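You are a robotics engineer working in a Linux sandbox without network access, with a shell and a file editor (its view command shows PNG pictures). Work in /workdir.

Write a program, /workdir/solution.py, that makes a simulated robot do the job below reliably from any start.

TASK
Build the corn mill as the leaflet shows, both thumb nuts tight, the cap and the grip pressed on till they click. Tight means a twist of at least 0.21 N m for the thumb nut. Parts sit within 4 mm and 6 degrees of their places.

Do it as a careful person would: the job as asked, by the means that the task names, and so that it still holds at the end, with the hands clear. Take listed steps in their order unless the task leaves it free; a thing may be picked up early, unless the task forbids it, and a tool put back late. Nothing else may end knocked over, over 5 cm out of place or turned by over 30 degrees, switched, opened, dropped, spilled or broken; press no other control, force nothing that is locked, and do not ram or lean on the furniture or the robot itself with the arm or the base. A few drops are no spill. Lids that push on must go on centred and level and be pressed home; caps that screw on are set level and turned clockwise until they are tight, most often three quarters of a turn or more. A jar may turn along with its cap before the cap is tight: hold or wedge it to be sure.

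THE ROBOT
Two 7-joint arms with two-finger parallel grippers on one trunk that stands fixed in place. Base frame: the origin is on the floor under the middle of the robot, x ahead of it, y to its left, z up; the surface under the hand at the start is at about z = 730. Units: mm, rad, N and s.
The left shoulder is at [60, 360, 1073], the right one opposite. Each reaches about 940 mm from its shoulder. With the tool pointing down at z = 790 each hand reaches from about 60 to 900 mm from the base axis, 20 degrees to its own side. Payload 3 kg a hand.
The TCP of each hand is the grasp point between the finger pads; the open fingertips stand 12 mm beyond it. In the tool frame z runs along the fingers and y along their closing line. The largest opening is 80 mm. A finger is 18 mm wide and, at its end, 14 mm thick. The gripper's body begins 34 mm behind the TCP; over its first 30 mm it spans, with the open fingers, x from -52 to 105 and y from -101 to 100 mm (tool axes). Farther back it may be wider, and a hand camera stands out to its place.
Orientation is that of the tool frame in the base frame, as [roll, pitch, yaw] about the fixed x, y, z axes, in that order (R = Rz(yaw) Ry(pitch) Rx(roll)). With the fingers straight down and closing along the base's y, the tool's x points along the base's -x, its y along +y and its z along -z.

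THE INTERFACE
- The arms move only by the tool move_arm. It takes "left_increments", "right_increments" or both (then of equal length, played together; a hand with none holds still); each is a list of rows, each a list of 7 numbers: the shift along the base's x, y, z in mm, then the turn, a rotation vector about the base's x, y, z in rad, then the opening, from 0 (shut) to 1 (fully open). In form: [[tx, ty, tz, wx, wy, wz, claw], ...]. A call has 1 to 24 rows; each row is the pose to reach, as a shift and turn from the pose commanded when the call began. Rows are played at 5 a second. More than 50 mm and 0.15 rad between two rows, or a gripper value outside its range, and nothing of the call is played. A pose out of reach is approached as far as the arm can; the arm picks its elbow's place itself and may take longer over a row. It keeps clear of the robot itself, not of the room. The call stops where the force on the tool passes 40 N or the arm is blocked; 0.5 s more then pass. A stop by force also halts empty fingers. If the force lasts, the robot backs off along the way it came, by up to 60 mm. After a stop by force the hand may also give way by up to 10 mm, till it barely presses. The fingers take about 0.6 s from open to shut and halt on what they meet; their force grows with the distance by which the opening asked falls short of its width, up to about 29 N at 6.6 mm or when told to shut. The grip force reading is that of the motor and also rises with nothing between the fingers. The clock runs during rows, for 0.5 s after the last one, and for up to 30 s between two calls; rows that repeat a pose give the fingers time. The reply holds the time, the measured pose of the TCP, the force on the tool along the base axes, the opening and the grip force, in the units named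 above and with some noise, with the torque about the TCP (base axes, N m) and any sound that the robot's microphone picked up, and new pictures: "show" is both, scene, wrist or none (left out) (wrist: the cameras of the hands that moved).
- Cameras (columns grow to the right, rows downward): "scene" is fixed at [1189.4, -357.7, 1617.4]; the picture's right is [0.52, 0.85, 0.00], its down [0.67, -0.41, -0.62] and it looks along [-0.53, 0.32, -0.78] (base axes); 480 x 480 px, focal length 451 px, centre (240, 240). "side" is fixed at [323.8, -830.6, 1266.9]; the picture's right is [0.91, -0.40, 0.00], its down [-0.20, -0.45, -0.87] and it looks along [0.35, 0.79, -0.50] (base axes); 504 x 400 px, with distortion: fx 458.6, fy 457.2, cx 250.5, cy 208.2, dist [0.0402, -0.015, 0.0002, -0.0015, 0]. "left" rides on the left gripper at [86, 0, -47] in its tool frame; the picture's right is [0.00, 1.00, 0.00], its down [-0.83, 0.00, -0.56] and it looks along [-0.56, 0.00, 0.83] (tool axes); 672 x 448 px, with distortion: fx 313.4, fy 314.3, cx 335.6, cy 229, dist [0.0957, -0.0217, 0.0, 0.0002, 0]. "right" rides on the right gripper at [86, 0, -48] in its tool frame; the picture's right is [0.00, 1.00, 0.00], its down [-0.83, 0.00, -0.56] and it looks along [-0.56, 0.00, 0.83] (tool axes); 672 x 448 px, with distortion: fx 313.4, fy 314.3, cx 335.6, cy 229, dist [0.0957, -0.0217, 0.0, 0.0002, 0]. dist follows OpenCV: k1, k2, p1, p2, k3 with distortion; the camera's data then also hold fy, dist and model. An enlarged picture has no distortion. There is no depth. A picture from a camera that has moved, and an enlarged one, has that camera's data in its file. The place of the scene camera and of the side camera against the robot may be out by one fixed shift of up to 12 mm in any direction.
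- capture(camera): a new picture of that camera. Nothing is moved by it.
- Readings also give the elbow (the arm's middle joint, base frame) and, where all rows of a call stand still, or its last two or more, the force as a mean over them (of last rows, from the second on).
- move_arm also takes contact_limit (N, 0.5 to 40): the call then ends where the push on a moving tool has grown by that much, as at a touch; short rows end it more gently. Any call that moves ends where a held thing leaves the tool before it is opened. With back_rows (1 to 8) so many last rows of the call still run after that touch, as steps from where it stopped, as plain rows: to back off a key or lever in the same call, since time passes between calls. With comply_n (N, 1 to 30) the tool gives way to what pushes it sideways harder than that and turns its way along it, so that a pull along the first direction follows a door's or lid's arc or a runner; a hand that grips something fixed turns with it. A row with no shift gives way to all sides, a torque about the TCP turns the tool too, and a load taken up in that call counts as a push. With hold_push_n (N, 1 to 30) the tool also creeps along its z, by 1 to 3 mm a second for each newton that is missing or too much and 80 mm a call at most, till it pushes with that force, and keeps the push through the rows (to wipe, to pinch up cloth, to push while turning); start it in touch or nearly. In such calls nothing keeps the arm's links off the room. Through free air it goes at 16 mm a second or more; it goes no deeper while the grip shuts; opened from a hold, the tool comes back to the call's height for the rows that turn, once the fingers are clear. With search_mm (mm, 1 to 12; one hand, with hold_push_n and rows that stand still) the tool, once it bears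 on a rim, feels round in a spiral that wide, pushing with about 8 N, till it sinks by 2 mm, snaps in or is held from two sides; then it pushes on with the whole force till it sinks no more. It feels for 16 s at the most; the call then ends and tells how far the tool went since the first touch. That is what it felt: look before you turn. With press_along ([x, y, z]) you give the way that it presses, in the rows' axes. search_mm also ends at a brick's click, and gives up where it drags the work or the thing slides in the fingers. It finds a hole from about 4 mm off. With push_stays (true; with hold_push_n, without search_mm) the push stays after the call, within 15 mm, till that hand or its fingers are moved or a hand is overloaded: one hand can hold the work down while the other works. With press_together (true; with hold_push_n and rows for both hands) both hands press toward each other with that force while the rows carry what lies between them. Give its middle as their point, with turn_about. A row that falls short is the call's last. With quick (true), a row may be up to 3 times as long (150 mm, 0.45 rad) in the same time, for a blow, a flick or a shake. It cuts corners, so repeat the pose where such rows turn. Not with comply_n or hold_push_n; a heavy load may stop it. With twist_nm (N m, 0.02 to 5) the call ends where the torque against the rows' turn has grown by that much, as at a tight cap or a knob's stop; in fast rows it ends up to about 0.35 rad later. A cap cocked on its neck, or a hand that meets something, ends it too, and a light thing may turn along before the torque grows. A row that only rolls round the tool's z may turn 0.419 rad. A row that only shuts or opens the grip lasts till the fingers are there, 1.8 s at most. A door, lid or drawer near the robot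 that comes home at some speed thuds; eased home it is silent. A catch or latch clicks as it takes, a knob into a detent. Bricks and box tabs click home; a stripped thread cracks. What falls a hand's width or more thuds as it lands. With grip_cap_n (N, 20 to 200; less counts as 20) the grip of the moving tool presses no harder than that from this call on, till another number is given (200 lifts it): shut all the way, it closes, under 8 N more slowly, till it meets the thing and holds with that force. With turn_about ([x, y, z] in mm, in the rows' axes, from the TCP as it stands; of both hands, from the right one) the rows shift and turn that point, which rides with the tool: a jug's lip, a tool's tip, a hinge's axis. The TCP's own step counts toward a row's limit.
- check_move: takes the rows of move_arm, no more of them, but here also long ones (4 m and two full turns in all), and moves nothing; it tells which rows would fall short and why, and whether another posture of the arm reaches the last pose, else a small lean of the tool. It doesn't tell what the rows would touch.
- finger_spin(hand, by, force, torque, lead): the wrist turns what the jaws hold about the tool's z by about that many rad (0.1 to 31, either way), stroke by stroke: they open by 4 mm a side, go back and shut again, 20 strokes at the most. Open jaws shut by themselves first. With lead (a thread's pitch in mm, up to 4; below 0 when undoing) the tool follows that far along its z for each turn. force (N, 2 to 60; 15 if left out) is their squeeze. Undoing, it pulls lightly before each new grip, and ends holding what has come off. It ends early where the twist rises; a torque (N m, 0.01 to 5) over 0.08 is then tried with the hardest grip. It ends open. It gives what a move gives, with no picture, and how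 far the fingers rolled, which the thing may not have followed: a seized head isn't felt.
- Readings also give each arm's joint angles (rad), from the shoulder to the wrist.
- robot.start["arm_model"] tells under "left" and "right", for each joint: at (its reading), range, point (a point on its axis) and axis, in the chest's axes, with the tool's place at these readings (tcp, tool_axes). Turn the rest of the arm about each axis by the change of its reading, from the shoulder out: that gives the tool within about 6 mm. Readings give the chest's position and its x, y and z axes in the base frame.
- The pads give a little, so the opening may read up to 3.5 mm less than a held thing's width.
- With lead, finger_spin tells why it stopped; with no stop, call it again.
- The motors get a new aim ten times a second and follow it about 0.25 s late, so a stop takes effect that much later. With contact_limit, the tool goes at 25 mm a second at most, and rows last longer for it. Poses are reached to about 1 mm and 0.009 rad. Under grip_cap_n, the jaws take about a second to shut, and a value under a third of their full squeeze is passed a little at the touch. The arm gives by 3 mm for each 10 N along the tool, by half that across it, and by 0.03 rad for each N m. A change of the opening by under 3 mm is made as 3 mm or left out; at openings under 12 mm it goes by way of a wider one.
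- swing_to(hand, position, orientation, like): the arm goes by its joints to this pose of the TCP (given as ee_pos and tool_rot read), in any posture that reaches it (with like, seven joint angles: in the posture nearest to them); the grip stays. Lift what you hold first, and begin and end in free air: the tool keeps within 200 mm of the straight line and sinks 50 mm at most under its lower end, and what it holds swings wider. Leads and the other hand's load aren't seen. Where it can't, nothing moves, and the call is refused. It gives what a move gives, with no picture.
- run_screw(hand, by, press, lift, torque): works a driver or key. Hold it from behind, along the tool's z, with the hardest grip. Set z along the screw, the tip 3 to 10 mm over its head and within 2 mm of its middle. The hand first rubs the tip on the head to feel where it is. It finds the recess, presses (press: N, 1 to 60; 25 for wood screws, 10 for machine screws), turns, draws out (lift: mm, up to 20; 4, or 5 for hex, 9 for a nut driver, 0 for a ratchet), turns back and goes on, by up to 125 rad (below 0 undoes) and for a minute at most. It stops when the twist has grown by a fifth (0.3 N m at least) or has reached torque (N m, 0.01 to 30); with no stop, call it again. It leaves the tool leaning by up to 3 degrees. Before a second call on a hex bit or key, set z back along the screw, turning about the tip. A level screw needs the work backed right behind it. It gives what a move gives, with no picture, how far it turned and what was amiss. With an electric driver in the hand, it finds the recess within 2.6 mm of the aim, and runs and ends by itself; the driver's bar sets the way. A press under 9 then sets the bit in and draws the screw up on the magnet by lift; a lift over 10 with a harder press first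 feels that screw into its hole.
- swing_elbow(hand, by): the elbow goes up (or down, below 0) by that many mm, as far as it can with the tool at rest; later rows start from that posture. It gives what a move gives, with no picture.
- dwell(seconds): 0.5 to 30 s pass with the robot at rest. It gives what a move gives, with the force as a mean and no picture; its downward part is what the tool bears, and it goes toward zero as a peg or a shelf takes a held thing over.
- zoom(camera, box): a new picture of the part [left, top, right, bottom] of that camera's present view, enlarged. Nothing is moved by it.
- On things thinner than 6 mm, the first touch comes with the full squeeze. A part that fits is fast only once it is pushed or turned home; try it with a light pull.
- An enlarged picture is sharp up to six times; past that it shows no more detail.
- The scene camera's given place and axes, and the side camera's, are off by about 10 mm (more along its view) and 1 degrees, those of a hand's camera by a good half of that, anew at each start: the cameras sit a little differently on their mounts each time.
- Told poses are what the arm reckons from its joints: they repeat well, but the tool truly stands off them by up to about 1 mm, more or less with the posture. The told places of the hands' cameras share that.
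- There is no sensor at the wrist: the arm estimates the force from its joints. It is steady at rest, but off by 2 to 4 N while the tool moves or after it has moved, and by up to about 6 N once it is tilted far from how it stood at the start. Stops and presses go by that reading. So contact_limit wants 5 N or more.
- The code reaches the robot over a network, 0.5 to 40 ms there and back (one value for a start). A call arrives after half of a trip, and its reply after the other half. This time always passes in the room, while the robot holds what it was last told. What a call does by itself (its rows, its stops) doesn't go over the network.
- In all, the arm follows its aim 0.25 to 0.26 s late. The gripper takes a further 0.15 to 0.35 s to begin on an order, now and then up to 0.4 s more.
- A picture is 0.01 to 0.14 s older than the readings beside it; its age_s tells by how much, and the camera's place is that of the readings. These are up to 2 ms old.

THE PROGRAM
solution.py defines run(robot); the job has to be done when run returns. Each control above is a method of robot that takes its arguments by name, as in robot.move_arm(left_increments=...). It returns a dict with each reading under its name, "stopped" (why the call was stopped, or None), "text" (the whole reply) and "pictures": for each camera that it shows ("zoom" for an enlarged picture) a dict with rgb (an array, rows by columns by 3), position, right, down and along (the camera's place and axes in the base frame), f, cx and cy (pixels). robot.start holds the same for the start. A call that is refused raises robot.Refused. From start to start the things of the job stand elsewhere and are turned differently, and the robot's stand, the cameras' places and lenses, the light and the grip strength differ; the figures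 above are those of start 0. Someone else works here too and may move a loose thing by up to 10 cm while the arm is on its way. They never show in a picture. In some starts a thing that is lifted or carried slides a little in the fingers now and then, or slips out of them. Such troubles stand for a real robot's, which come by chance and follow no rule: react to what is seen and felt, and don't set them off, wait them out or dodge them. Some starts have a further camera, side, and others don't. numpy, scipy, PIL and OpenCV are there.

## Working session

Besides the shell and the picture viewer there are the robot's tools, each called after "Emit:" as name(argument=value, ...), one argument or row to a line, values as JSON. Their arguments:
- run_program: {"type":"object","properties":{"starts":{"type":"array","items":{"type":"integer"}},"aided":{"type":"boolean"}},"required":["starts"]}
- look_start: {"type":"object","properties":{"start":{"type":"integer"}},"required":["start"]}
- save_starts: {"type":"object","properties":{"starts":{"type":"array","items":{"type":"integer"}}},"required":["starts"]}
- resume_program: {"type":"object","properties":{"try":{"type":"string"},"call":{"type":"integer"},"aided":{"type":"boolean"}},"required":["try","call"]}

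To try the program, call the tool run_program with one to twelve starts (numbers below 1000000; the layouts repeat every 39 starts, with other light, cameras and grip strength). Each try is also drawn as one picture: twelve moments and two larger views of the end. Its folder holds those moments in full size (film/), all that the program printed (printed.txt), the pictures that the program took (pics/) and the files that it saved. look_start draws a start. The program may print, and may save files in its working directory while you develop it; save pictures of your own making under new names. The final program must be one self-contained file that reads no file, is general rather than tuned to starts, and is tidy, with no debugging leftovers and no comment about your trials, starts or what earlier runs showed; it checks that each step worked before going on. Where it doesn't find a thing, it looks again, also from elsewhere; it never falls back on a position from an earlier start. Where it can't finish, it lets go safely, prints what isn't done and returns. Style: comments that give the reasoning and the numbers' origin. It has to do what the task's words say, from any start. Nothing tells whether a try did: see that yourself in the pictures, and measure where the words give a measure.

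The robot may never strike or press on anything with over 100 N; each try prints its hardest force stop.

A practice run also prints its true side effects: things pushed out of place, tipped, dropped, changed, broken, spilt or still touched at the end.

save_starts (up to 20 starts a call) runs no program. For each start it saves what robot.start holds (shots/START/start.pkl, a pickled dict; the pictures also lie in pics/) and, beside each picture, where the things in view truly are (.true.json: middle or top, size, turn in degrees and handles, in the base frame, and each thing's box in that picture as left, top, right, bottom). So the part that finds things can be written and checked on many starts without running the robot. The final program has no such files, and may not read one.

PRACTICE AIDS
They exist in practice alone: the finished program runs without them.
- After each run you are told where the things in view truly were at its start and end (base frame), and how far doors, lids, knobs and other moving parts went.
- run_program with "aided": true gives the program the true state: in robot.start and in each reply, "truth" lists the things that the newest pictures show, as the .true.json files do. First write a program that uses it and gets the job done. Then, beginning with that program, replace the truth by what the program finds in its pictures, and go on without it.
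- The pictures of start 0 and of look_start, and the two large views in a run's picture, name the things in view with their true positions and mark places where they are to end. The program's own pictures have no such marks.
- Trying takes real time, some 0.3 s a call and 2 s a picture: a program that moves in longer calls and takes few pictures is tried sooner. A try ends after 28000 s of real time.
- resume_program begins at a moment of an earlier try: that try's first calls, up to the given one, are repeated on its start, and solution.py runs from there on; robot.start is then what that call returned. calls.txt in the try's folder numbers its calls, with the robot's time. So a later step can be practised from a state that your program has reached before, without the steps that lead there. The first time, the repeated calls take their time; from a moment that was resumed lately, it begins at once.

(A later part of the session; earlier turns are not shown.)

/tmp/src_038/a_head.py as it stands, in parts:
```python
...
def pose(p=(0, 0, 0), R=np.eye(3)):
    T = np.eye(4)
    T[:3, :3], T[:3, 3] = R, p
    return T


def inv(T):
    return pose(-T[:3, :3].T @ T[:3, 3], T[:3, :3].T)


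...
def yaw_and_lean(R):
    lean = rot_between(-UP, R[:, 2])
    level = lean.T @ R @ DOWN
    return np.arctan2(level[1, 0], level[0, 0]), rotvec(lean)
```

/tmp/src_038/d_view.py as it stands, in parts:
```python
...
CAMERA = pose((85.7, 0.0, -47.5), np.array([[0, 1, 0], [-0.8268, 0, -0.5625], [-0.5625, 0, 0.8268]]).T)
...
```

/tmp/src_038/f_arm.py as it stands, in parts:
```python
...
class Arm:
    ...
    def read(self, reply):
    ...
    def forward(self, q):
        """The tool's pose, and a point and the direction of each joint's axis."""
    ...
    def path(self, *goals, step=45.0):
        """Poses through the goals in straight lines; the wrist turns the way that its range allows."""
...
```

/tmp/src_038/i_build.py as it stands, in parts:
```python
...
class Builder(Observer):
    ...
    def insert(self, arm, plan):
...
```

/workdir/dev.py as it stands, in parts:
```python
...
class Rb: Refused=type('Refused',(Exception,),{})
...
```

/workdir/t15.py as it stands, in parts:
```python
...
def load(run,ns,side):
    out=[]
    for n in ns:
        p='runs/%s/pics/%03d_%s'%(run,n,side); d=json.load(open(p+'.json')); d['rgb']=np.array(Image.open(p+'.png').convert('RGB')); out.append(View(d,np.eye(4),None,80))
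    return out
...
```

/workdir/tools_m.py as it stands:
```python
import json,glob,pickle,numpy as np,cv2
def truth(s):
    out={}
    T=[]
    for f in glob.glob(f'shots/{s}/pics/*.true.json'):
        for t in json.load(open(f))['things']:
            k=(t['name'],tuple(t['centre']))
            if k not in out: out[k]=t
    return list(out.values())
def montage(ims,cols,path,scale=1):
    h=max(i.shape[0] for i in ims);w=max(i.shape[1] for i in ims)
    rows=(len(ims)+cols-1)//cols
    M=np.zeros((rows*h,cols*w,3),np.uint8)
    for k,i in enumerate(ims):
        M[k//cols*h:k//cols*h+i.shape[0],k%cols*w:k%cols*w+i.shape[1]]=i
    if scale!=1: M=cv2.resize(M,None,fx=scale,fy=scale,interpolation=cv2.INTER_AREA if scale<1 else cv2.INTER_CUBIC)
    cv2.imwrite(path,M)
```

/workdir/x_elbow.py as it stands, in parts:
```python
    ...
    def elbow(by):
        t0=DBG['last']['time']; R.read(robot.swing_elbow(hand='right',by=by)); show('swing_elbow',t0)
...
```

View /workdir/runs/038_start193/film.png

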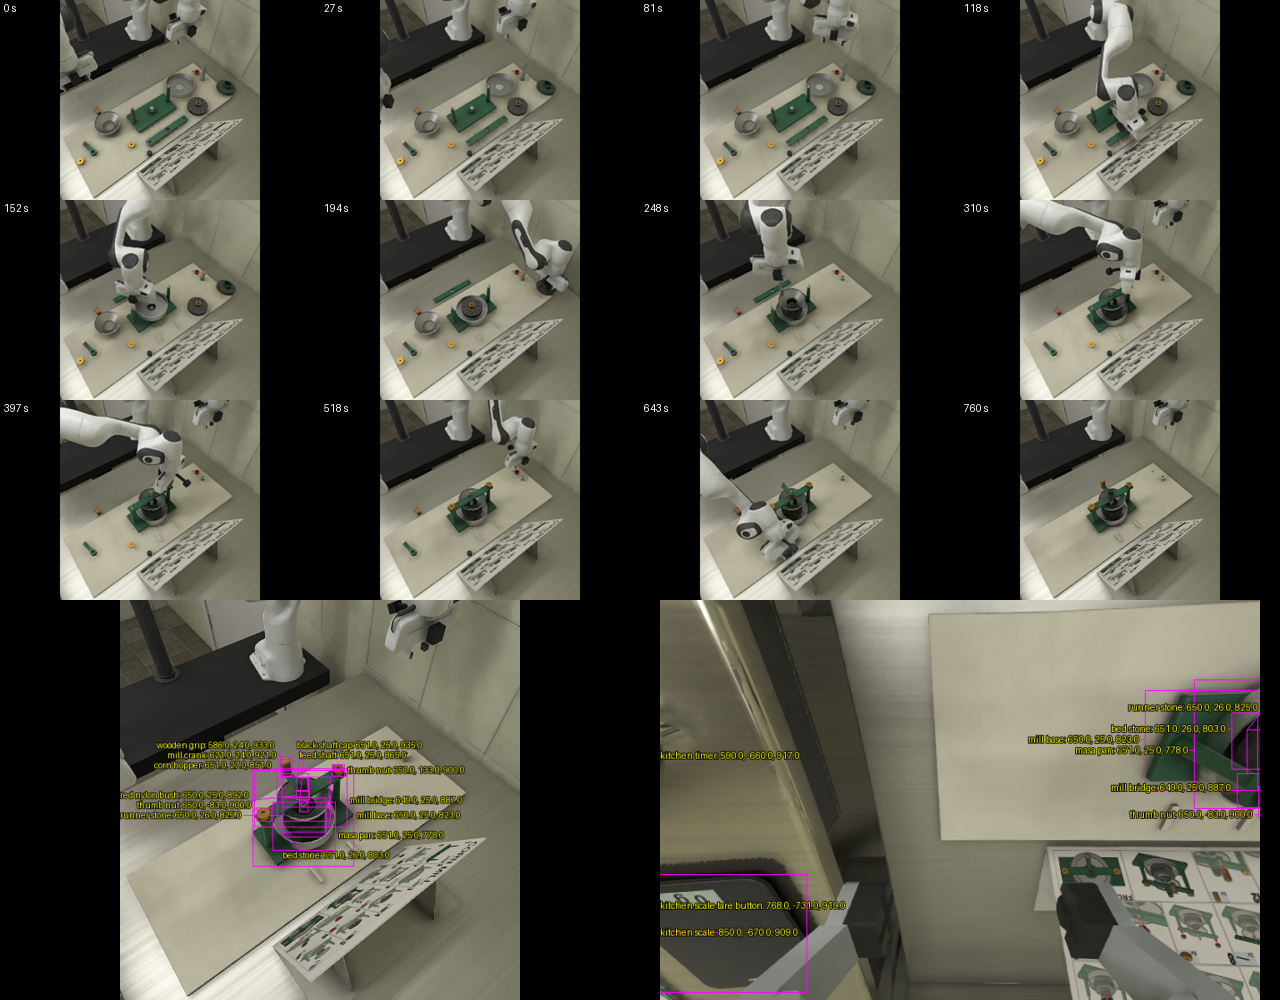

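```bash
cd /workdir && paste -sd' ' <(awk '{printf "%s:%s@%s\n",$1,substr($2,1,4),$3}' runs/038_start193/calls.txt) | fold -w 200; head -3 runs/038_start193/calls.txt; ls runs/038_start193/pics | head -300 | paste -sd' ' | fold -w 200; cat z_debug.py
```

```text
1:1.2@s 2:2.6@s 3:2.7@s 4:4.0@s 5:4.0@s 6:5.4@s 7:5.4@s 8:7.3@s 9:7.4@s 10:11.1@s 11:11.1@s 12:13.7@s 13:13.7@s 14:15.5@s 15:15.5@s 16:18.5@s 17:18.5@s 18:19.9@s 19:19.9@s 20:21.2@s 21:21.3@s 22:23.2@
s 23:23.2@s 24:27.0@s 25:27.0@s 26:29.6@s 27:29.6@s 28:31.3@s 29:31.4@s 30:63.6@s 31:66.1@s 32:66.2@s 33:68.9@s 34:69.0@s 35:71.7@s 36:71.7@s 37:74.1@s 38:75.1@s 39:76.0@s 40:76.1@s 41:80.5@s 42:82.9@
s 43:85.6@s 44:85.7@s 45:88.4@s 46:88.5@s 47:91.2@s 48:91.2@s 49:93.4@s 50:94.8@s 51:96.0@s 52:96.0@s 53:100.@s 54:103.@s 55:103.@s 56:108.@s 57:110.@s 58:113.@s 59:113.@s 60:118.@s 61:119.@s 62:121.@
s 63:123.@s 64:127.@s 65:127.@s 66:128.@s 67:129.@s 68:130.@s 69:132.@s 70:136.@s 71:136.@s 72:142.@s 73:144.@s 74:146.@s 75:149.@s 76:149.@s 77:149.@s 78:149.@s 79:152.@s 80:152.@s 81:153.@s 82:155.@
s 83:157.@s 84:158.@s 85:158.@s 86:163.@s 87:163.@s 88:167.@s 89:168.@s 90:170.@s 91:173.@s 92:173.@s 93:173.@s 94:173.@s 95:175.@s 96:176.@s 97:177.@s 98:178.@s 99:180.@s 100:180.@s 101:184.@s 102:18
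4.@s 103:188.@s 104:188.@s 105:192.@s 106:194.@s 107:196.@s 108:200.@s 109:202.@s 110:202.@s 111:203.@s 112:203.@s 113:204.@s 114:205.@s 115:207.@s 116:208.@s 117:209.@s 118:209.@s 119:212.@s 120:215.
@s 121:215.@s 122:220.@s 123:220.@s 124:222.@s 125:224.@s 126:227.@s 127:227.@s 128:227.@s 129:227.@s 130:228.@s 131:229.@s 132:231.@s 133:233.@s 134:234.@s 135:234.@s 136:237.@s 137:239.@s 138:239.@s
 139:241.@s 140:242.@s 141:244.@s 142:248.@s 143:248.@s 144:248.@s 145:248.@s 146:250.@s 147:251.@s 148:253.@s 149:254.@s 150:256.@s 151:256.@s 152:259.@s 153:262.@s 154:262.@s 155:267.@s 156:268.@s 1
57:270.@s 158:275.@s 159:275.@s 160:275.@s 161:275.@s 162:278.@s 163:279.@s 164:280.@s 165:282.@s 166:283.@s 167:283.@s 168:288.@s 169:289.@s 170:290.@s 171:293.@s 172:295.@s 173:297.@s 174:301.@s 175
:303.@s 176:303.@s 177:303.@s 178:305.@s 179:306.@s 180:307.@s 181:308.@s 182:309.@s 183:311.@s 184:311.@s 185:313.@s 186:314.@s 187:314.@s 188:316.@s 189:319.@s 190:322.@s 191:326.@s 192:330.@s 193:3
33.@s 194:337.@s 195:340.@s 196:343.@s 197:347.@s 198:351.@s 199:354.@s 200:357.@s 201:361.@s 202:364.@s 203:368.@s 204:373.@s 205:376.@s 206:380.@s 207:381.@s 208:383.@s 209:383.@s 210:396.@s 211:401
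.@s 212:405.@s 213:405.@s 214:409.@s 215:410.@s 216:412.@s 217:414.@s 218:414.@s 219:415.@s 220:416.@s 221:417.@s 222:418.@s 223:419.@s 224:420.@s 225:422.@s 226:422.@s 227:423.@s 228:424.@s 229:425.@
s 230:427.@s 231:429.@s 232:433.@s 233:437.@s 234:441.@s 235:445.@s 236:449.@s 237:453.@s 238:456.@s 239:461.@s 240:465.@s 241:469.@s 242:472.@s 243:476.@s 244:479.@s 245:483.@s 246:487.@s 247:490.@s 
248:494.@s 249:497.@s 250:498.@s 251:498.@s 252:512.@s 253:515.@s 254:517.@s 255:517.@s 256:520.@s 257:521.@s 258:523.@s 259:528.@s 260:530.@s 261:530.@s 262:530.@s 263:530.@s 264:530.@s 265:533.@s 26
6:534.@s 267:537.@s 268:538.@s 269:540.@s 270:540.@s 271:544.@s 272:545.@s 273:545.@s 274:550.@s 275:551.@s 276:552.@s 277:554.@s 278:558.@s 279:559.@s 280:559.@s 281:561.@s 282:562.@s 283:563.@s 284:
566.@s 285:567.@s 286:568.@s 287:568.@s 288:573.@s 289:573.@s 290:577.@s 291:577.@s 292:578.@s 293:581.@s 294:582.@s 295:582.@s 296:584.@s 297:584.@s 298:585.@s 299:585.@s 300:587.@s 301:587.@s 302:59
1.@s 303:591.@s 304:593.@s 305:593.@s 306:595.@s 307:595.@s 308:597.@s 309:597.@s 310:599.@s 311:599.@s 312:600.@s 313:600.@s 314:602.@s 315:602.@s 316:606.@s 317:606.@s 318:609.@s 319:609.@s 320:611.
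@s 321:611.@s 322:633.@s 323:637.@s 324:639.@s 325:639.@s 326:642.@s 327:643.@s 328:645.@s 329:650.@s 330:654.@s 331:658.@s 332:662.@s 333:664.@s 334:664.@s 335:664.@s 336:666.@s 337:668.@s 338:668.@s
 339:669.@s 340:671.@s 341:672.@s 342:673.@s 343:673.@s 344:677.@s 345:679.@s 346:679.@s 347:681.@s 348:683.@s 349:684.@s 350:685.@s 351:689.@s 352:689.@s 353:693.@s 354:694.@s 355:698.@s 356:702.@s 3
57:702.@s 358:705.@s 359:706.@s 360:708.@s 361:709.@s 362:714.@s 363:718.@s 364:719.@s 365:719.@s 366:719.@s 367:721.@s 368:725.@s 369:725.@s 370:726.@s 371:727.@s 372:728.@s 373:729.@s 374:730.@s 375
:730.@s 376:732.@s 377:735.@s 378:736.@s 379:737.@s 380:740.@s 381:741.@s 382:742.@s 383:743.@s 384:743.@s 385:744.@s 386:745.@s 387:747.@s 388:749.@s 389:749.@s 390:751.@s 391:752.@s 392:752.@s 393:7
53.@s 394:753.@s 395:754.@s 396:757.@s 397:758.@s 398:759.@s 399:759.@s
1 1.2 s move_arm
2 2.6 s move_arm
3 2.7 s capture
000_left.json 000_left.png 000_right.json 000_right.png 000_scene.json 000_scene.png 000_side.json 000_side.png 003_left.json 003_left.png 005_left.json 005_left.png 008_left.json 008_left.png 010_lef
t.json 010_left.png 013_left.json 013_left.png 015_left.json 015_left.png 017_left.json 017_left.png 020_right.json 020_right.png 022_right.json 022_right.png 024_right.json 024_right.png 026_right.js
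on 026_right.png 029_right.json 029_right.png 031_right.json 031_right.png 033_right.json 033_right.png 037_left.json 037_left.png 040_left.json 040_left.png 042_left.json 042_left.png 047_left.json 0
47_left.png 053_right.json 053_right.png 055_right.json 055_right.png 058_right.json 058_right.png 062_right.json 062_right.png 066_zoom.json 066_zoom.png 071_zoom.json 071_zoom.png 079_zoom.json 079_
zoom.png 086_zoom.json 086_zoom.png 092_zoom.json 092_zoom.png 093_zoom.json 093_zoom.png 094_zoom.json 094_zoom.png 102_zoom.json 102_zoom.png 105_zoom.json 105_zoom.png 111_zoom.json 111_zoom.png 11
2_zoom.json 112_zoom.png 113_zoom.json 113_zoom.png 119_zoom.json 119_zoom.png 122_zoom.json 122_zoom.png 124_zoom.json 124_zoom.png 131_zoom.json 131_zoom.png 132_zoom.json 132_zoom.png 133_zoom.json
 133_zoom.png 140_zoom.json 140_zoom.png 143_zoom.json 143_zoom.png 150_zoom.json 150_zoom.png 151_zoom.json 151_zoom.png 152_zoom.json 152_zoom.png 159_zoom.json 159_zoom.png 162_zoom.json 162_zoom.p
ng 168_zoom.json 168_zoom.png 169_zoom.json 169_zoom.png 170_zoom.json 170_zoom.png 176_zoom.json 176_zoom.png 180_zoom.json 180_zoom.png 185_zoom.json 185_zoom.png 186_zoom.json 186_zoom.png 187_zoom
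.json 187_zoom.png 194_zoom.json 194_zoom.png 197_zoom.json 197_zoom.png 204_zoom.json 204_zoom.png 205_zoom.json 205_zoom.png 206_zoom.json 206_zoom.png 213_zoom.json 213_zoom.png 241_zoom.json 241_z
oom.png 246_zoom.json 246_zoom.png 251_zoom.json 251_zoom.png 252_zoom.json 252_zoom.png 253_zoom.json 253_zoom.png 260_zoom.json 260_zoom.png 288_zoom.json 288_zoom.png 293_zoom.json 293_zoom.png 299
_zoom.json 299_zoom.png 300_zoom.json 300_zoom.png 301_zoom.json 301_zoom.png 302_zoom.json 302_zoom.png 308_zoom.json 308_zoom.png 312_zoom.json 312_zoom.png 318_zoom.json 318_zoom.png 319_zoom.json 
319_zoom.png 320_zoom.json 320_zoom.png 326_zoom.json 326_zoom.png 328_zoom.json 328_zoom.png 335_left.json 335_left.png 337_left.json 337_left.png 339_left.json 339_left.png 341_left.json 341_left.pn
g 343_left.json 343_left.png 345_left.json 345_left.png 347_left.json 347_left.png 349_right.json 349_right.png 351_right.json 351_right.png 353_right.json 353_right.png 355_right.json 355_right.png 3
57_right.json 357_right.png 360_right.json 360_right.png 362_right.json 362_right.png 366_zoom.json 366_zoom.png 376_zoom.json 376_zoom.png 377_zoom.json 377_zoom.png 378_zoom.json 378_zoom.png 380_zo
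om.json 380_zoom.png 385_zoom.json 385_zoom.png 395_zoom.json 395_zoom.png 400_zoom.json 400_zoom.png 409_zoom.json 409_zoom.png 410_zoom.json 410_zoom.png 411_zoom.json 411_zoom.png 413_zoom.json 413
_zoom.png 416_zoom.json 416_zoom.png 419_zoom.json 419_zoom.png 428_zoom.json 428_zoom.png 437_zoom.json 437_zoom.png 439_zoom.json 439_zoom.png


# ---- development only ----
import pickle, time, os, sys, traceback
np.set_printoptions(suppress=True, precision=2, linewidth=200)
DBG = dict(n=0, t0=time.time(), calls=0, fits=[], last=None)
MOVES = open('moves.log', 'w')
LOG = open('log.txt', 'w')
def P(*a): print('[%3d %3.0fs]' % (DBG['calls'], time.time() - DBG['t0']), *a, flush=True, file=LOG)
def dstr(A, B, mid=(0, 0, 0)):
    return 'd=%s r=%s' % (apply(B, mid) - apply(A, mid), np.degrees(rotvec(B[:3, :3] @ A[:3, :3].T)).round(1))
class Rob:
    def __init__(s, r): s.r = r; s.start = r.start; s.Refused = r.Refused
    def __getattr__(s, k):
        f = getattr(s.r, k)
        def g(**kw):
            if time.time() - DBG['t0'] > DBG.get('limit', 4800) or DBG['calls'] > 1300: raise KeyboardInterrupt
            rep = f(**kw); DBG['calls'] += 1; DBG['last'] = rep
            o = {a: b for a, b in kw.items() if 'increments' not in a and a not in ('position', 'orientation', 'like')}
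            if k not in ('capture', 'zoom'):
                side = kw.get('hand') or ('left' if 'left_increments' in kw else 'right')
                extra = [l for l in rep['text'].split('\n') if not l.startswith(('left_', 'right_', 'time', 'chest', 'left joints', 'right joints')) and l.strip()]
                rows = kw.get(side + '_increments', [[9] * 7])
                MOVES.write('%d %s %s rows %d last %s | p %s rot %s q %s elbow %s F %s gap %s t %s\n' % (DBG['calls'], k, side[0], len(rows), np.array(rows[-1]), rep[side + '_ee_pos'], rep[side + '_tool_rot'], rep[side + '_joint angles'], rep[side + '_elbow'], rep[side + '_ft_force'], rep[side + '_finger_gap'], rep['time'])); MOVES.flush()
                if o or extra or rep["stopped"]:
                    P('   ', k, side[0], o, 'p', np.array(rep[side + '_ee_pos']), 'F', rep[side + '_ft_force'], 'M', rep[side + '_torque'], 'gap', rep[side + '_finger_gap'], ' | '.join(extra).replace('the force on the tool changed by as much as was asked; the commanded pose now lies on the row\'s line, as far along as the tool got', 'TOUCH')[:420])
            return rep
        return g
def slim(v):
    d = {k: x for k, x in v.__dict__.items() if k not in ('free', 'smooth', 'tensor')}
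    d['rgb'] = cv2.imencode('.jpg', d['rgb'], [1, 97])[1]; return d
def logfit(who, shape, starts, views, others, R, q, t, k):
    names = {id(s): n for n, s in SHAPES.items()}; name = names.get(id(shape), '?')
    DBG['n'] += 1; v = views[-1]; T = starts[0]
    P('  fit', DBG['n'], who, name, 'at', R[:3, 3].round(1), 'tilt %.1f' % tilt(R), dstr(T, R), 'q %.2f' % q, '%.1fs' % (time.time() - t) if time.time() - t > 1 else '')
    im = (255 * (v.rgb[..., ::-1] / 255.) ** .7).astype(np.uint8).copy()
    for u in model_edges(v, shape, R, others)[1]: cv2.circle(im, tuple((u * 8).astype(int).tolist()), 10, (255, 0, 255), -1, cv2.LINE_AA, 3)
    im = im[::-1, ::-1].copy(); cv2.putText(im, '%d %s %s %.2f' % (DBG['n'], who, name, q), (5, 28), 0, 1, (0, 255, 255), 2)
    cv2.imwrite('fit_%03d.jpg' % DBG['n'], im)
    DBG['fits'].append(dict(n=DBG['n'], who=who, name=name, starts=starts, T0=T, T=R, views=[slim(v) for v in views], k=k, others=[(names[id(s)], X) for s, X in others if id(s) in names]))
_best, _close = best_fit, close_fit
def best_fit(shape, starts, views, others, *a, **k):
    t = time.time(); R, q = _best(shape, starts, views, others, *a, **k); who = sys._getframe(1).f_code.co_name
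    if who not in ('lie', 'confirm', 'close_fit') or who == 'lie' and len(views) == 1: logfit(who, shape, starts, views, others, R, q, t, k)
    return R, q
def close_fit(shape, starts, view, others, *a, **k):
    t = time.time(); R, q = _close(shape, starts, view, others, *a, **k); who = sys._getframe(1).f_code.co_name
    logfit(sys._getframe(2).f_code.co_name if who == 'look_at' else who, shape, starts, [view], others, R, q, t, dict(k, **dict(zip(('spread', 'axes', 'pivot'), a))))
    return R, q
def traced(cls, name, show=None):
    f = getattr(cls, name)
    def g(s, *a, **k):
        t = time.time()
        try: r = f(s, *a, **k)
        except Trouble as e:
            P('TROUBLE in', name, e); raise
        if show: P(name, show(s, r, *a), '%.1fs' % (time.time() - t))
        return r
    setattr(cls, name, g)
def showplan(r):
    if r is None: return 'NONE'
    o = lambda T: '%s yaw %.0f lean %.0f' % (T[:3, 3].round(), np.degrees(yaw_and_lean(T[:3, :3])[0]), np.degrees(np.linalg.norm(yaw_and_lean(T[:3, :3])[1])))
    return '%s %s cost %.2f pick %s place %s' % (r.name, r.arm.side, r.cost, o(r.pick @ r.grasp.T), o(r.place @ r.grasp.T))
traced(Planner, 'plan', lambda s, r, name, *a: name + ' ' + showplan(r))
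traced(Builder, 'plan_room', lambda s, r, name: name + ' ' + showplan(r))
traced(Observer, 'inspect', lambda s, r, name: '%s %s t%.0f' % (name, r and r.side, tilt(s.world.poses[name])))
traced(World, 'follow_mill', lambda s, r, *a: 'q %.2f %s' % (r, s.poses['base'][:3, 3]))
traced(World, 'find', lambda s, r, name, *a: '%s q%.2f %s' % (name, r, '%s t%.0f' % (apply(s.poses[name], shape_of(name).middle).round(), tilt(s.poses[name])) if name in s.poses else 'NONE'))
traced(Observer, 'calibrate_on_base', lambda s, r, arm: '%s %s' % (arm.mount[:3, 3], np.degrees(rotvec(arm.mount[:3, :3]))))
traced(Observer, 'first_look', lambda s, r, *a: ' '.join('%s %s' % (arm.mount[:3, 3], np.degrees(rotvec(arm.mount[:3, :3]))) for arm in s.arms))
traced(Observer, 'look_in_hand', lambda s, r, arm: 'hold %s %s' % (arm.hold[:3, 3], arm.hold[:3, 2].round(3)))
traced(Observer, 'find_front', lambda s, r: 'heading %.1f' % np.degrees(heading(s.world.poses['base'])))
traced(Builder, 'look_over', lambda s, r, arm, name: '%s %s' % (name, r))
traced(Builder, 'lower', lambda s, r, arm, e: 'foot h %.1f off %s' % (s.height(arm.T @ arm.hold), (arm.T @ arm.hold - e)[:2, 3]))
traced(Builder, 'measure_in_mill', lambda s, r, arm, name: '%s h %.1f (home %s)' % (name, r, STEPS[name].home))
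def dump(): pickle.dump(DBG['fits'], open('fits.pkl', 'wb')); pickle.dump(DBG.get('survey', []), open('survey.pkl', 'wb'))
_pictures = Observer.pictures
def pictures(s, arm, shift):
    vs = _pictures(s, arm, shift); DBG.setdefault('survey', []).append((DBG['calls'], arm.side, [slim(v) for v in vs])); dump(); return vs
Observer.pictures = pictures
_pick = Builder.pick
def save_state(s, name):
    st = dict(poses=s.world.poses, board=s.world.board, fixtures=[((f.solids[0].low, f.solids[0].high) if f is not SOCKET else None, T) for f, T in s.world.fixtures],
              built=s.world.built, arms=[dict(mount=x.mount, white=x.white, opening=x.opening, held=x.held, hold=x.hold, held_width=x.held_width, home=x.home) for x in s.arms], start={k: v for k, v in s.robot.start.items() if k != 'pictures'},
              pictures={k: s.robot.start['pictures'][k] for k in ('left', 'right')}, calls=DBG['calls'], extra={})
    pickle.dump(st, open('state_%03d_%s.pkl' % (DBG['calls'], name), 'wb'))
def pick(s, plan):
    P('==== pick', showplan(plan)); save_state(s, plan.name)
    return _pick(s, plan)
_stock = Builder.take_stock
def take_stock(s, *name):
    P('==== take_stock', *name); save_state(s, 'stock_' + ''.join(name))
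    return _stock(s, *name)
Builder.take_stock = take_stock
Builder.pick = pick
def restore(robot, path):
    st = pickle.load(open(path, 'rb')); robot.start = dict(st['start'], pictures=st['pictures']); B = Builder(robot); DBG['calls'] = st['calls']
    if 'leaflet' in st: st['fixtures'] = [(st['leaflet'][:2], st['leaflet'][2])]; st['built'] = ['base'] + st['built']
    B.world.poses, B.world.board, B.world.built = st['poses'], st['board'], st['built']; B.__dict__.update(st['extra'])
    B.world.fixtures = [(Shape(Box('paper', *zip(*f))) if f else SOCKET, T) for f, T in st['fixtures']]
    rep = robot.dwell(seconds=0.5)
    for x, d in zip(B.arms, st['arms']): x.__dict__.update(d); x.read(rep)
    return B
def report(t):
    P(type(t).__name__ + ':', t); print(DBG['calls'], str(t)[:70])
    if not isinstance(t, Trouble): P(''.join(traceback.format_exception(t)[-4:]))
_run = run
def run(robot):
    DBG['t0'] = time.time(); robot = Rob(robot)
    try: main(robot)
    except KeyboardInterrupt: print('TIME LIMIT')
    except Exception: traceback.print_exc(file=sys.stdout)
    finally:
        dump(); P('end', time.strftime('%H:%M:%S'))
def main(robot): _run(robot)
```

```bash
cd /workdir && sed -n 283,300p runs/038_start193/calls.txt; cat > /tmp/cp.py <<'EOF'
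import sys,json; sys.path.insert(0,'/workdir')
from dev import *
for n in sys.argv[2:]:
    d=json.load(open(f'/workdir/runs/{sys.argv[1]}/pics/{n}.json'))
    ax=np.array([d['right'],d['down'],d['along']]).T
    T=pose(d['position'],ax)@inv(CAMERA); y,l=yaw_and_lean(T[:3,:3])
    print(n,T[:3,3].round(),'yaw %.0f'%np.degrees(y),'lean',np.degrees(l).round())
EOF
python3 /tmp/cp.py 038_start193 312_zoom 318_zoom 326_zoom 328_zoom 335_left 349_right 366_zoom 376_zoom 380_zoom; ls runs/038_start193/film; cat mont.py | head -20
```

```text
283 563.5 s move_arm
284 566.0 s move_arm
285 567.0 s move_arm
286 568.5 s move_arm
287 568.5 s zoom
288 573.9 s move_arm
289 573.9 s zoom
290 577.0 s move_arm
291 577.8 s move_arm
292 578.5 s move_arm
293 581.7 s move_arm
294 582.5 s move_arm
295 582.5 s capture
296 584.0 s move_arm
297 584.0 s capture
298 585.4 s move_arm
299 585.4 s capture
300 587.4 s move_arm
312_zoom [ 663. -324.  846.] yaw 11 lean [-0.  0.  0.]
318_zoom [648.  71. 962.] yaw 0 lean [0. 0. 0.]
326_zoom [ 649.   27. 1004.] yaw -0 lean [ 0. -0.  0.]
328_zoom [ 813. -121.  813.] yaw 24 lean [  5. -11.   0.]
335_left [ 580.  427. 1081.] yaw -0 lean [-0.  0.  0.]
349_right [ 578. -373. 1077.] yaw 0 lean [0. 0. 0.]
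366_zoom [ 795. -121.  804.] yaw -169 lean [  7. -35.   0.]
376_zoom [649.  26. 979.] yaw -40 lean [-0.  0.  0.]
380_zoom [650.  27. 971.] yaw -41 lean [24. 28.  0.]
00_0s.png
01_27s.png
02_81s.png
03_118s.png
04_152s.png
05_194s.png
06_248s.png
07_310s.png
08_397s.png
09_518s.png
10_643s.png
11_760s.png
import sys
from tools_m import *
d=sorted(glob.glob('runs/*'))[-1] if sys.argv[1]=='last' else glob.glob('runs/'+sys.argv[1]+'*')[0]
fs=[f for f in sorted(glob.glob(d+'/pics/*.png')) if '/000_' not in f]
a,b,cols=int(sys.argv[2]),int(sys.argv[3]),int(sys.argv[4]); sc=float(sys.argv[5]) if len(sys.argv)>5 else 1
flip=len(sys.argv)>6
ims=[]
for f in fs[a:b]:
    i=cv2.imread(f)
    if flip and 'scene' not in f and 'side' not in f: i=i[::-1,::-1].copy()
    cv2.putText(i,f.split('/')[-1][:-4],(5,20),0,.7,(0,255,255),2); ims.append(i)
print(d,len(fs)); montage(ims,cols,'m1.png',sc)
```

```bash
cd /workdir && python3 - <<'EOF'
import cv2,numpy as np
d='runs/038_start193/film/'
ims=[cv2.imread(d+f) for f in ('03_118s.png','07_310s.png','08_397s.png','10_643s.png')]
print([i.shape for i in ims])
ims=[cv2.resize(i,None,fx=1.4,fy=1.4,interpolation=cv2.INTER_CUBIC) for i in ims]
cv2.imwrite('m1.png',np.vstack([np.hstack(ims[:2]),np.hstack(ims[2:])]))
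EOF
cat dev.py; ls runs | tail -30
```

```text
[(400, 640, 3), (400, 640, 3), (400, 640, 3), (400, 640, 3)]
import glob,pickle
exec(''.join(open(f).read() for f in sorted(glob.glob('src/[a-z]_*.py'))))
from tools_m import truth,montage
np.set_printoptions(suppress=True,precision=2,linewidth=200)
def mkview(d):
    v=View.__new__(View); v.__dict__.update({k:x for k,x in d.items() if k not in('free','smooth','tensor')}); v.mount=inv(v.told)@v.T; return v
def draw(v,shape,T,others=(),gam=.7):
    im=(255*(v.rgb[...,::-1]/255.)**gam).astype(np.uint8).copy()
    for u in model_edges(v,shape,T,others)[1]: cv2.circle(im,tuple((u*8).astype(int).tolist()),8,(255,0,255),-1,cv2.LINE_AA,3)
    return im
NAMES={'mill base':'base','masa pan':'pan','bed stone':'bed','runner stone':'runner','corn hopper':'hopper','feed shaft':'shaft','mill bridge':'bridge','red nylon bush':'bush','mill crank':'crank','thumb nut':'nut','black shaft cap':'cap','wooden grip':'grip'}
def true_poses(s):
    out=[]
    for t in truth(s):
        n=NAMES.get(t['name'])
        if n:
            R=rot_z(np.radians(t['yaw']-(90 if n=='crank' else 0))); out.append((n,pose(np.array(t['centre'])-R@SHAPES[n].middle,R),t['tilt']))
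    return out
def unslim(d):
    d=dict(d); d['rgb']=cv2.imdecode(d['rgb'],1); return mkview(d)
class Rb: Refused=type('Refused',(Exception,),{})
def offline(path):
    st=pickle.load(open(path,'rb')); r=Rb(); r.start=dict(st['start'],pictures=st['pictures']); B=Builder(r)
    if 'leaflet' in st: st['fixtures'] = [(st['leaflet'][:2], st['leaflet'][2])]; st['built'] = ['base'] + st['built']
    B.world.poses, B.world.board, B.world.built = st['poses'], st['board'], st['built']
    B.world.fixtures = [(Shape(Box('paper', *zip(*f))) if f else SOCKET, T) for f, T in st['fixtures']]
    for a,d in zip(B.arms,st['arms']): a.__dict__.update(d); a.T=a.home; a.p=a.T[:3,3]
    return B
030_start33
030_start34
031_start34
032_start34
033_start45
033_start60
033_start68
033_start72
033_start73
033_start77
034_start116
034_start40
034_start42
034_start50
034_start52
034_start75
035_start15
035_start17
035_start20
035_start23
035_start5
035_start7
036_start42
037_start52
038_start127
038_start139
038_start193
038_start214
038_start261
038_start304
```

View /workdir/m1.png

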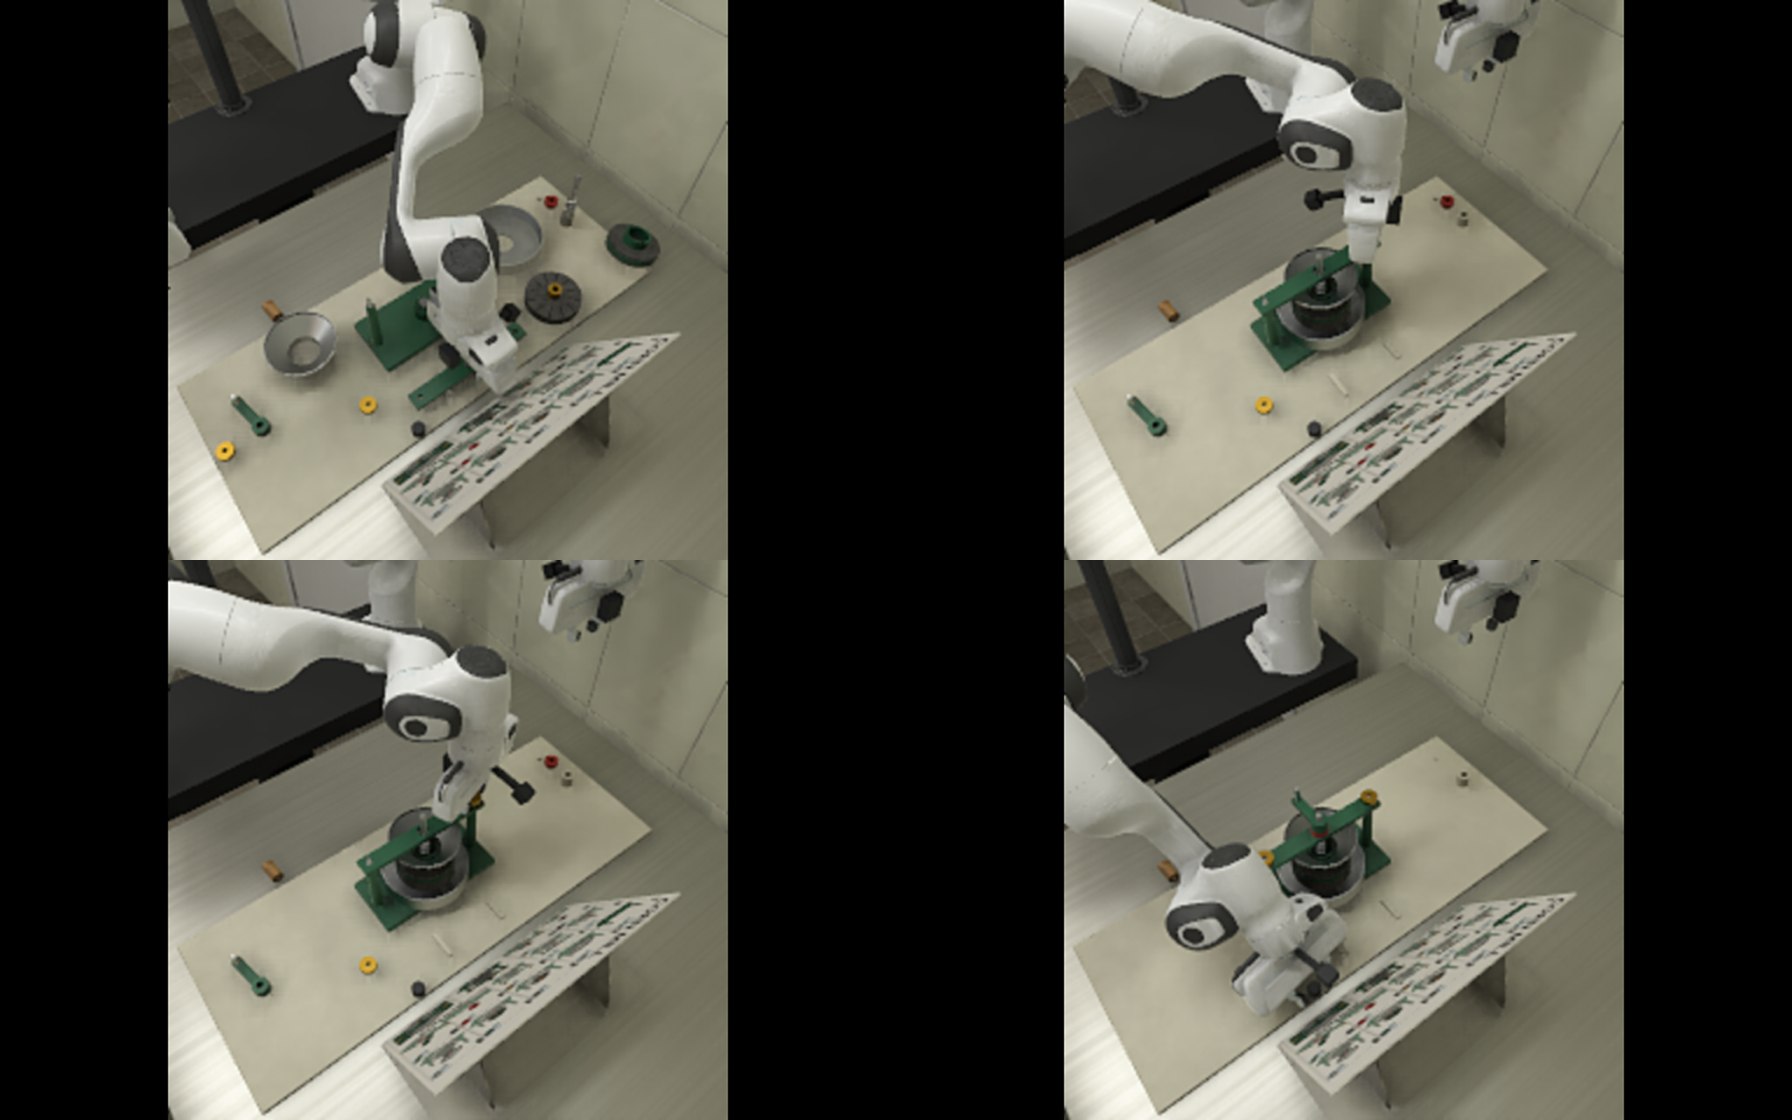

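```bash
cd /workdir && cat > tlink.py <<'EOF'
from dev import *
import json,re,sys
def frames(run):
    d=json.load(open(f'runs/{run}/pics/000_scene.json'))
    st=pickle.load(open(sorted(glob.glob(f'runs/{run}/state_*.pkl'))[0],'rb')); r=Rb(); r.start=dict(st['start'],pictures=st['pictures']); B=Builder(r)
    log=[]
    for l in open(f'runs/{run}/moves.log'):
        m=re.search(r'^\d+ \w+ (\w) .* q (\[.*?\]) elbow.* t ([\d.]+)',l); log.append((float(m[3]),m[1],np.array(eval(m[2]))))
    for f in sorted(glob.glob(f'runs/{run}/film/*.png'))[1:]:
        t=int(re.search(r'_(\d+)s',f.split('/')[-1])[1]); e=min(log,key=lambda e:abs(e[0]-t))
        if abs(e[0]-t)>0.6: continue
        yield f,d,B.arms[e[1]=='r'],e[2]
def balls(arm,q):
    _,j,a=arm.forward(q)
    return np.r_[np.linspace(j[3],j[4],6),[j[5]+s*45*a[5] for s in (-1,1)]],np.r_[100,82,66,60,56,48,48,48]
if len(sys.argv)>2:
    exec(open(sys.argv[2]).read())
ims=[]
for f,d,arm,q in frames(sys.argv[1]):
    im=cv2.resize(cv2.imread(f)[:,120:520],(960,960),interpolation=cv2.INTER_CUBIC)
    ax=np.array([d['right'],d['down'],d['along']]).T
    def pr(p):
        v=(p-np.array(d['position']))@ax; return (v[:2]/v[2]*d['f']+(d['cx'],d['cy']))*2, 2*d['f']/v[2]
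    P,R=balls(arm,q)
    for p,r in zip(P,R):
        u,s=pr(p); cv2.circle(im,tuple(u.astype(int).tolist()),int(r*s),(255,0,255),1,cv2.LINE_AA)
    _,j,a=arm.forward(q)
    for k in range(-150,151,25):
        u,s=pr(j[5]+k*a[5]); cv2.circle(im,tuple(u.astype(int).tolist()),3,(0,0,255) if k>0 else (255,0,0),-1,cv2.LINE_AA)
    u,_=pr(j[5]); x,y=np.clip(u.astype(int)-(260,260),0,960-480)
    im=im[y:y+480,x:x+480].copy(); cv2.putText(im,arm.side+' '+f[-12:-4],(5,20),0,.7,(0,255,255),2); ims.append(im); print(f,arm.side,a[5])
montage(ims[:9],3,'m1.png',1)
EOF
python3 tlink.py 034_start40
```

```text
runs/034_start40/film/01_27s.png right [-0.12  0.99 -0.07]
runs/034_start40/film/02_83s.png left [ 0.21  0.98 -0.01]
runs/034_start40/film/03_101s.png right [-0.59  0.81  0.04]
runs/034_start40/film/04_131s.png right [0.14 0.99 0.  ]
runs/034_start40/film/05_169s.png left [ 0.62  0.79 -0.  ]
runs/034_start40/film/06_213s.png right [-0.01  1.    0.  ]
runs/034_start40/film/08_338s.png right [-0.32  0.95  0.  ]
runs/034_start40/film/09_404s.png right [-0.72  0.7  -0.  ]
runs/034_start40/film/10_513s.png left [0.69 0.72 0.  ]
runs/034_start40/film/11_629s.png left [-0.03  1.    0.  ]
```

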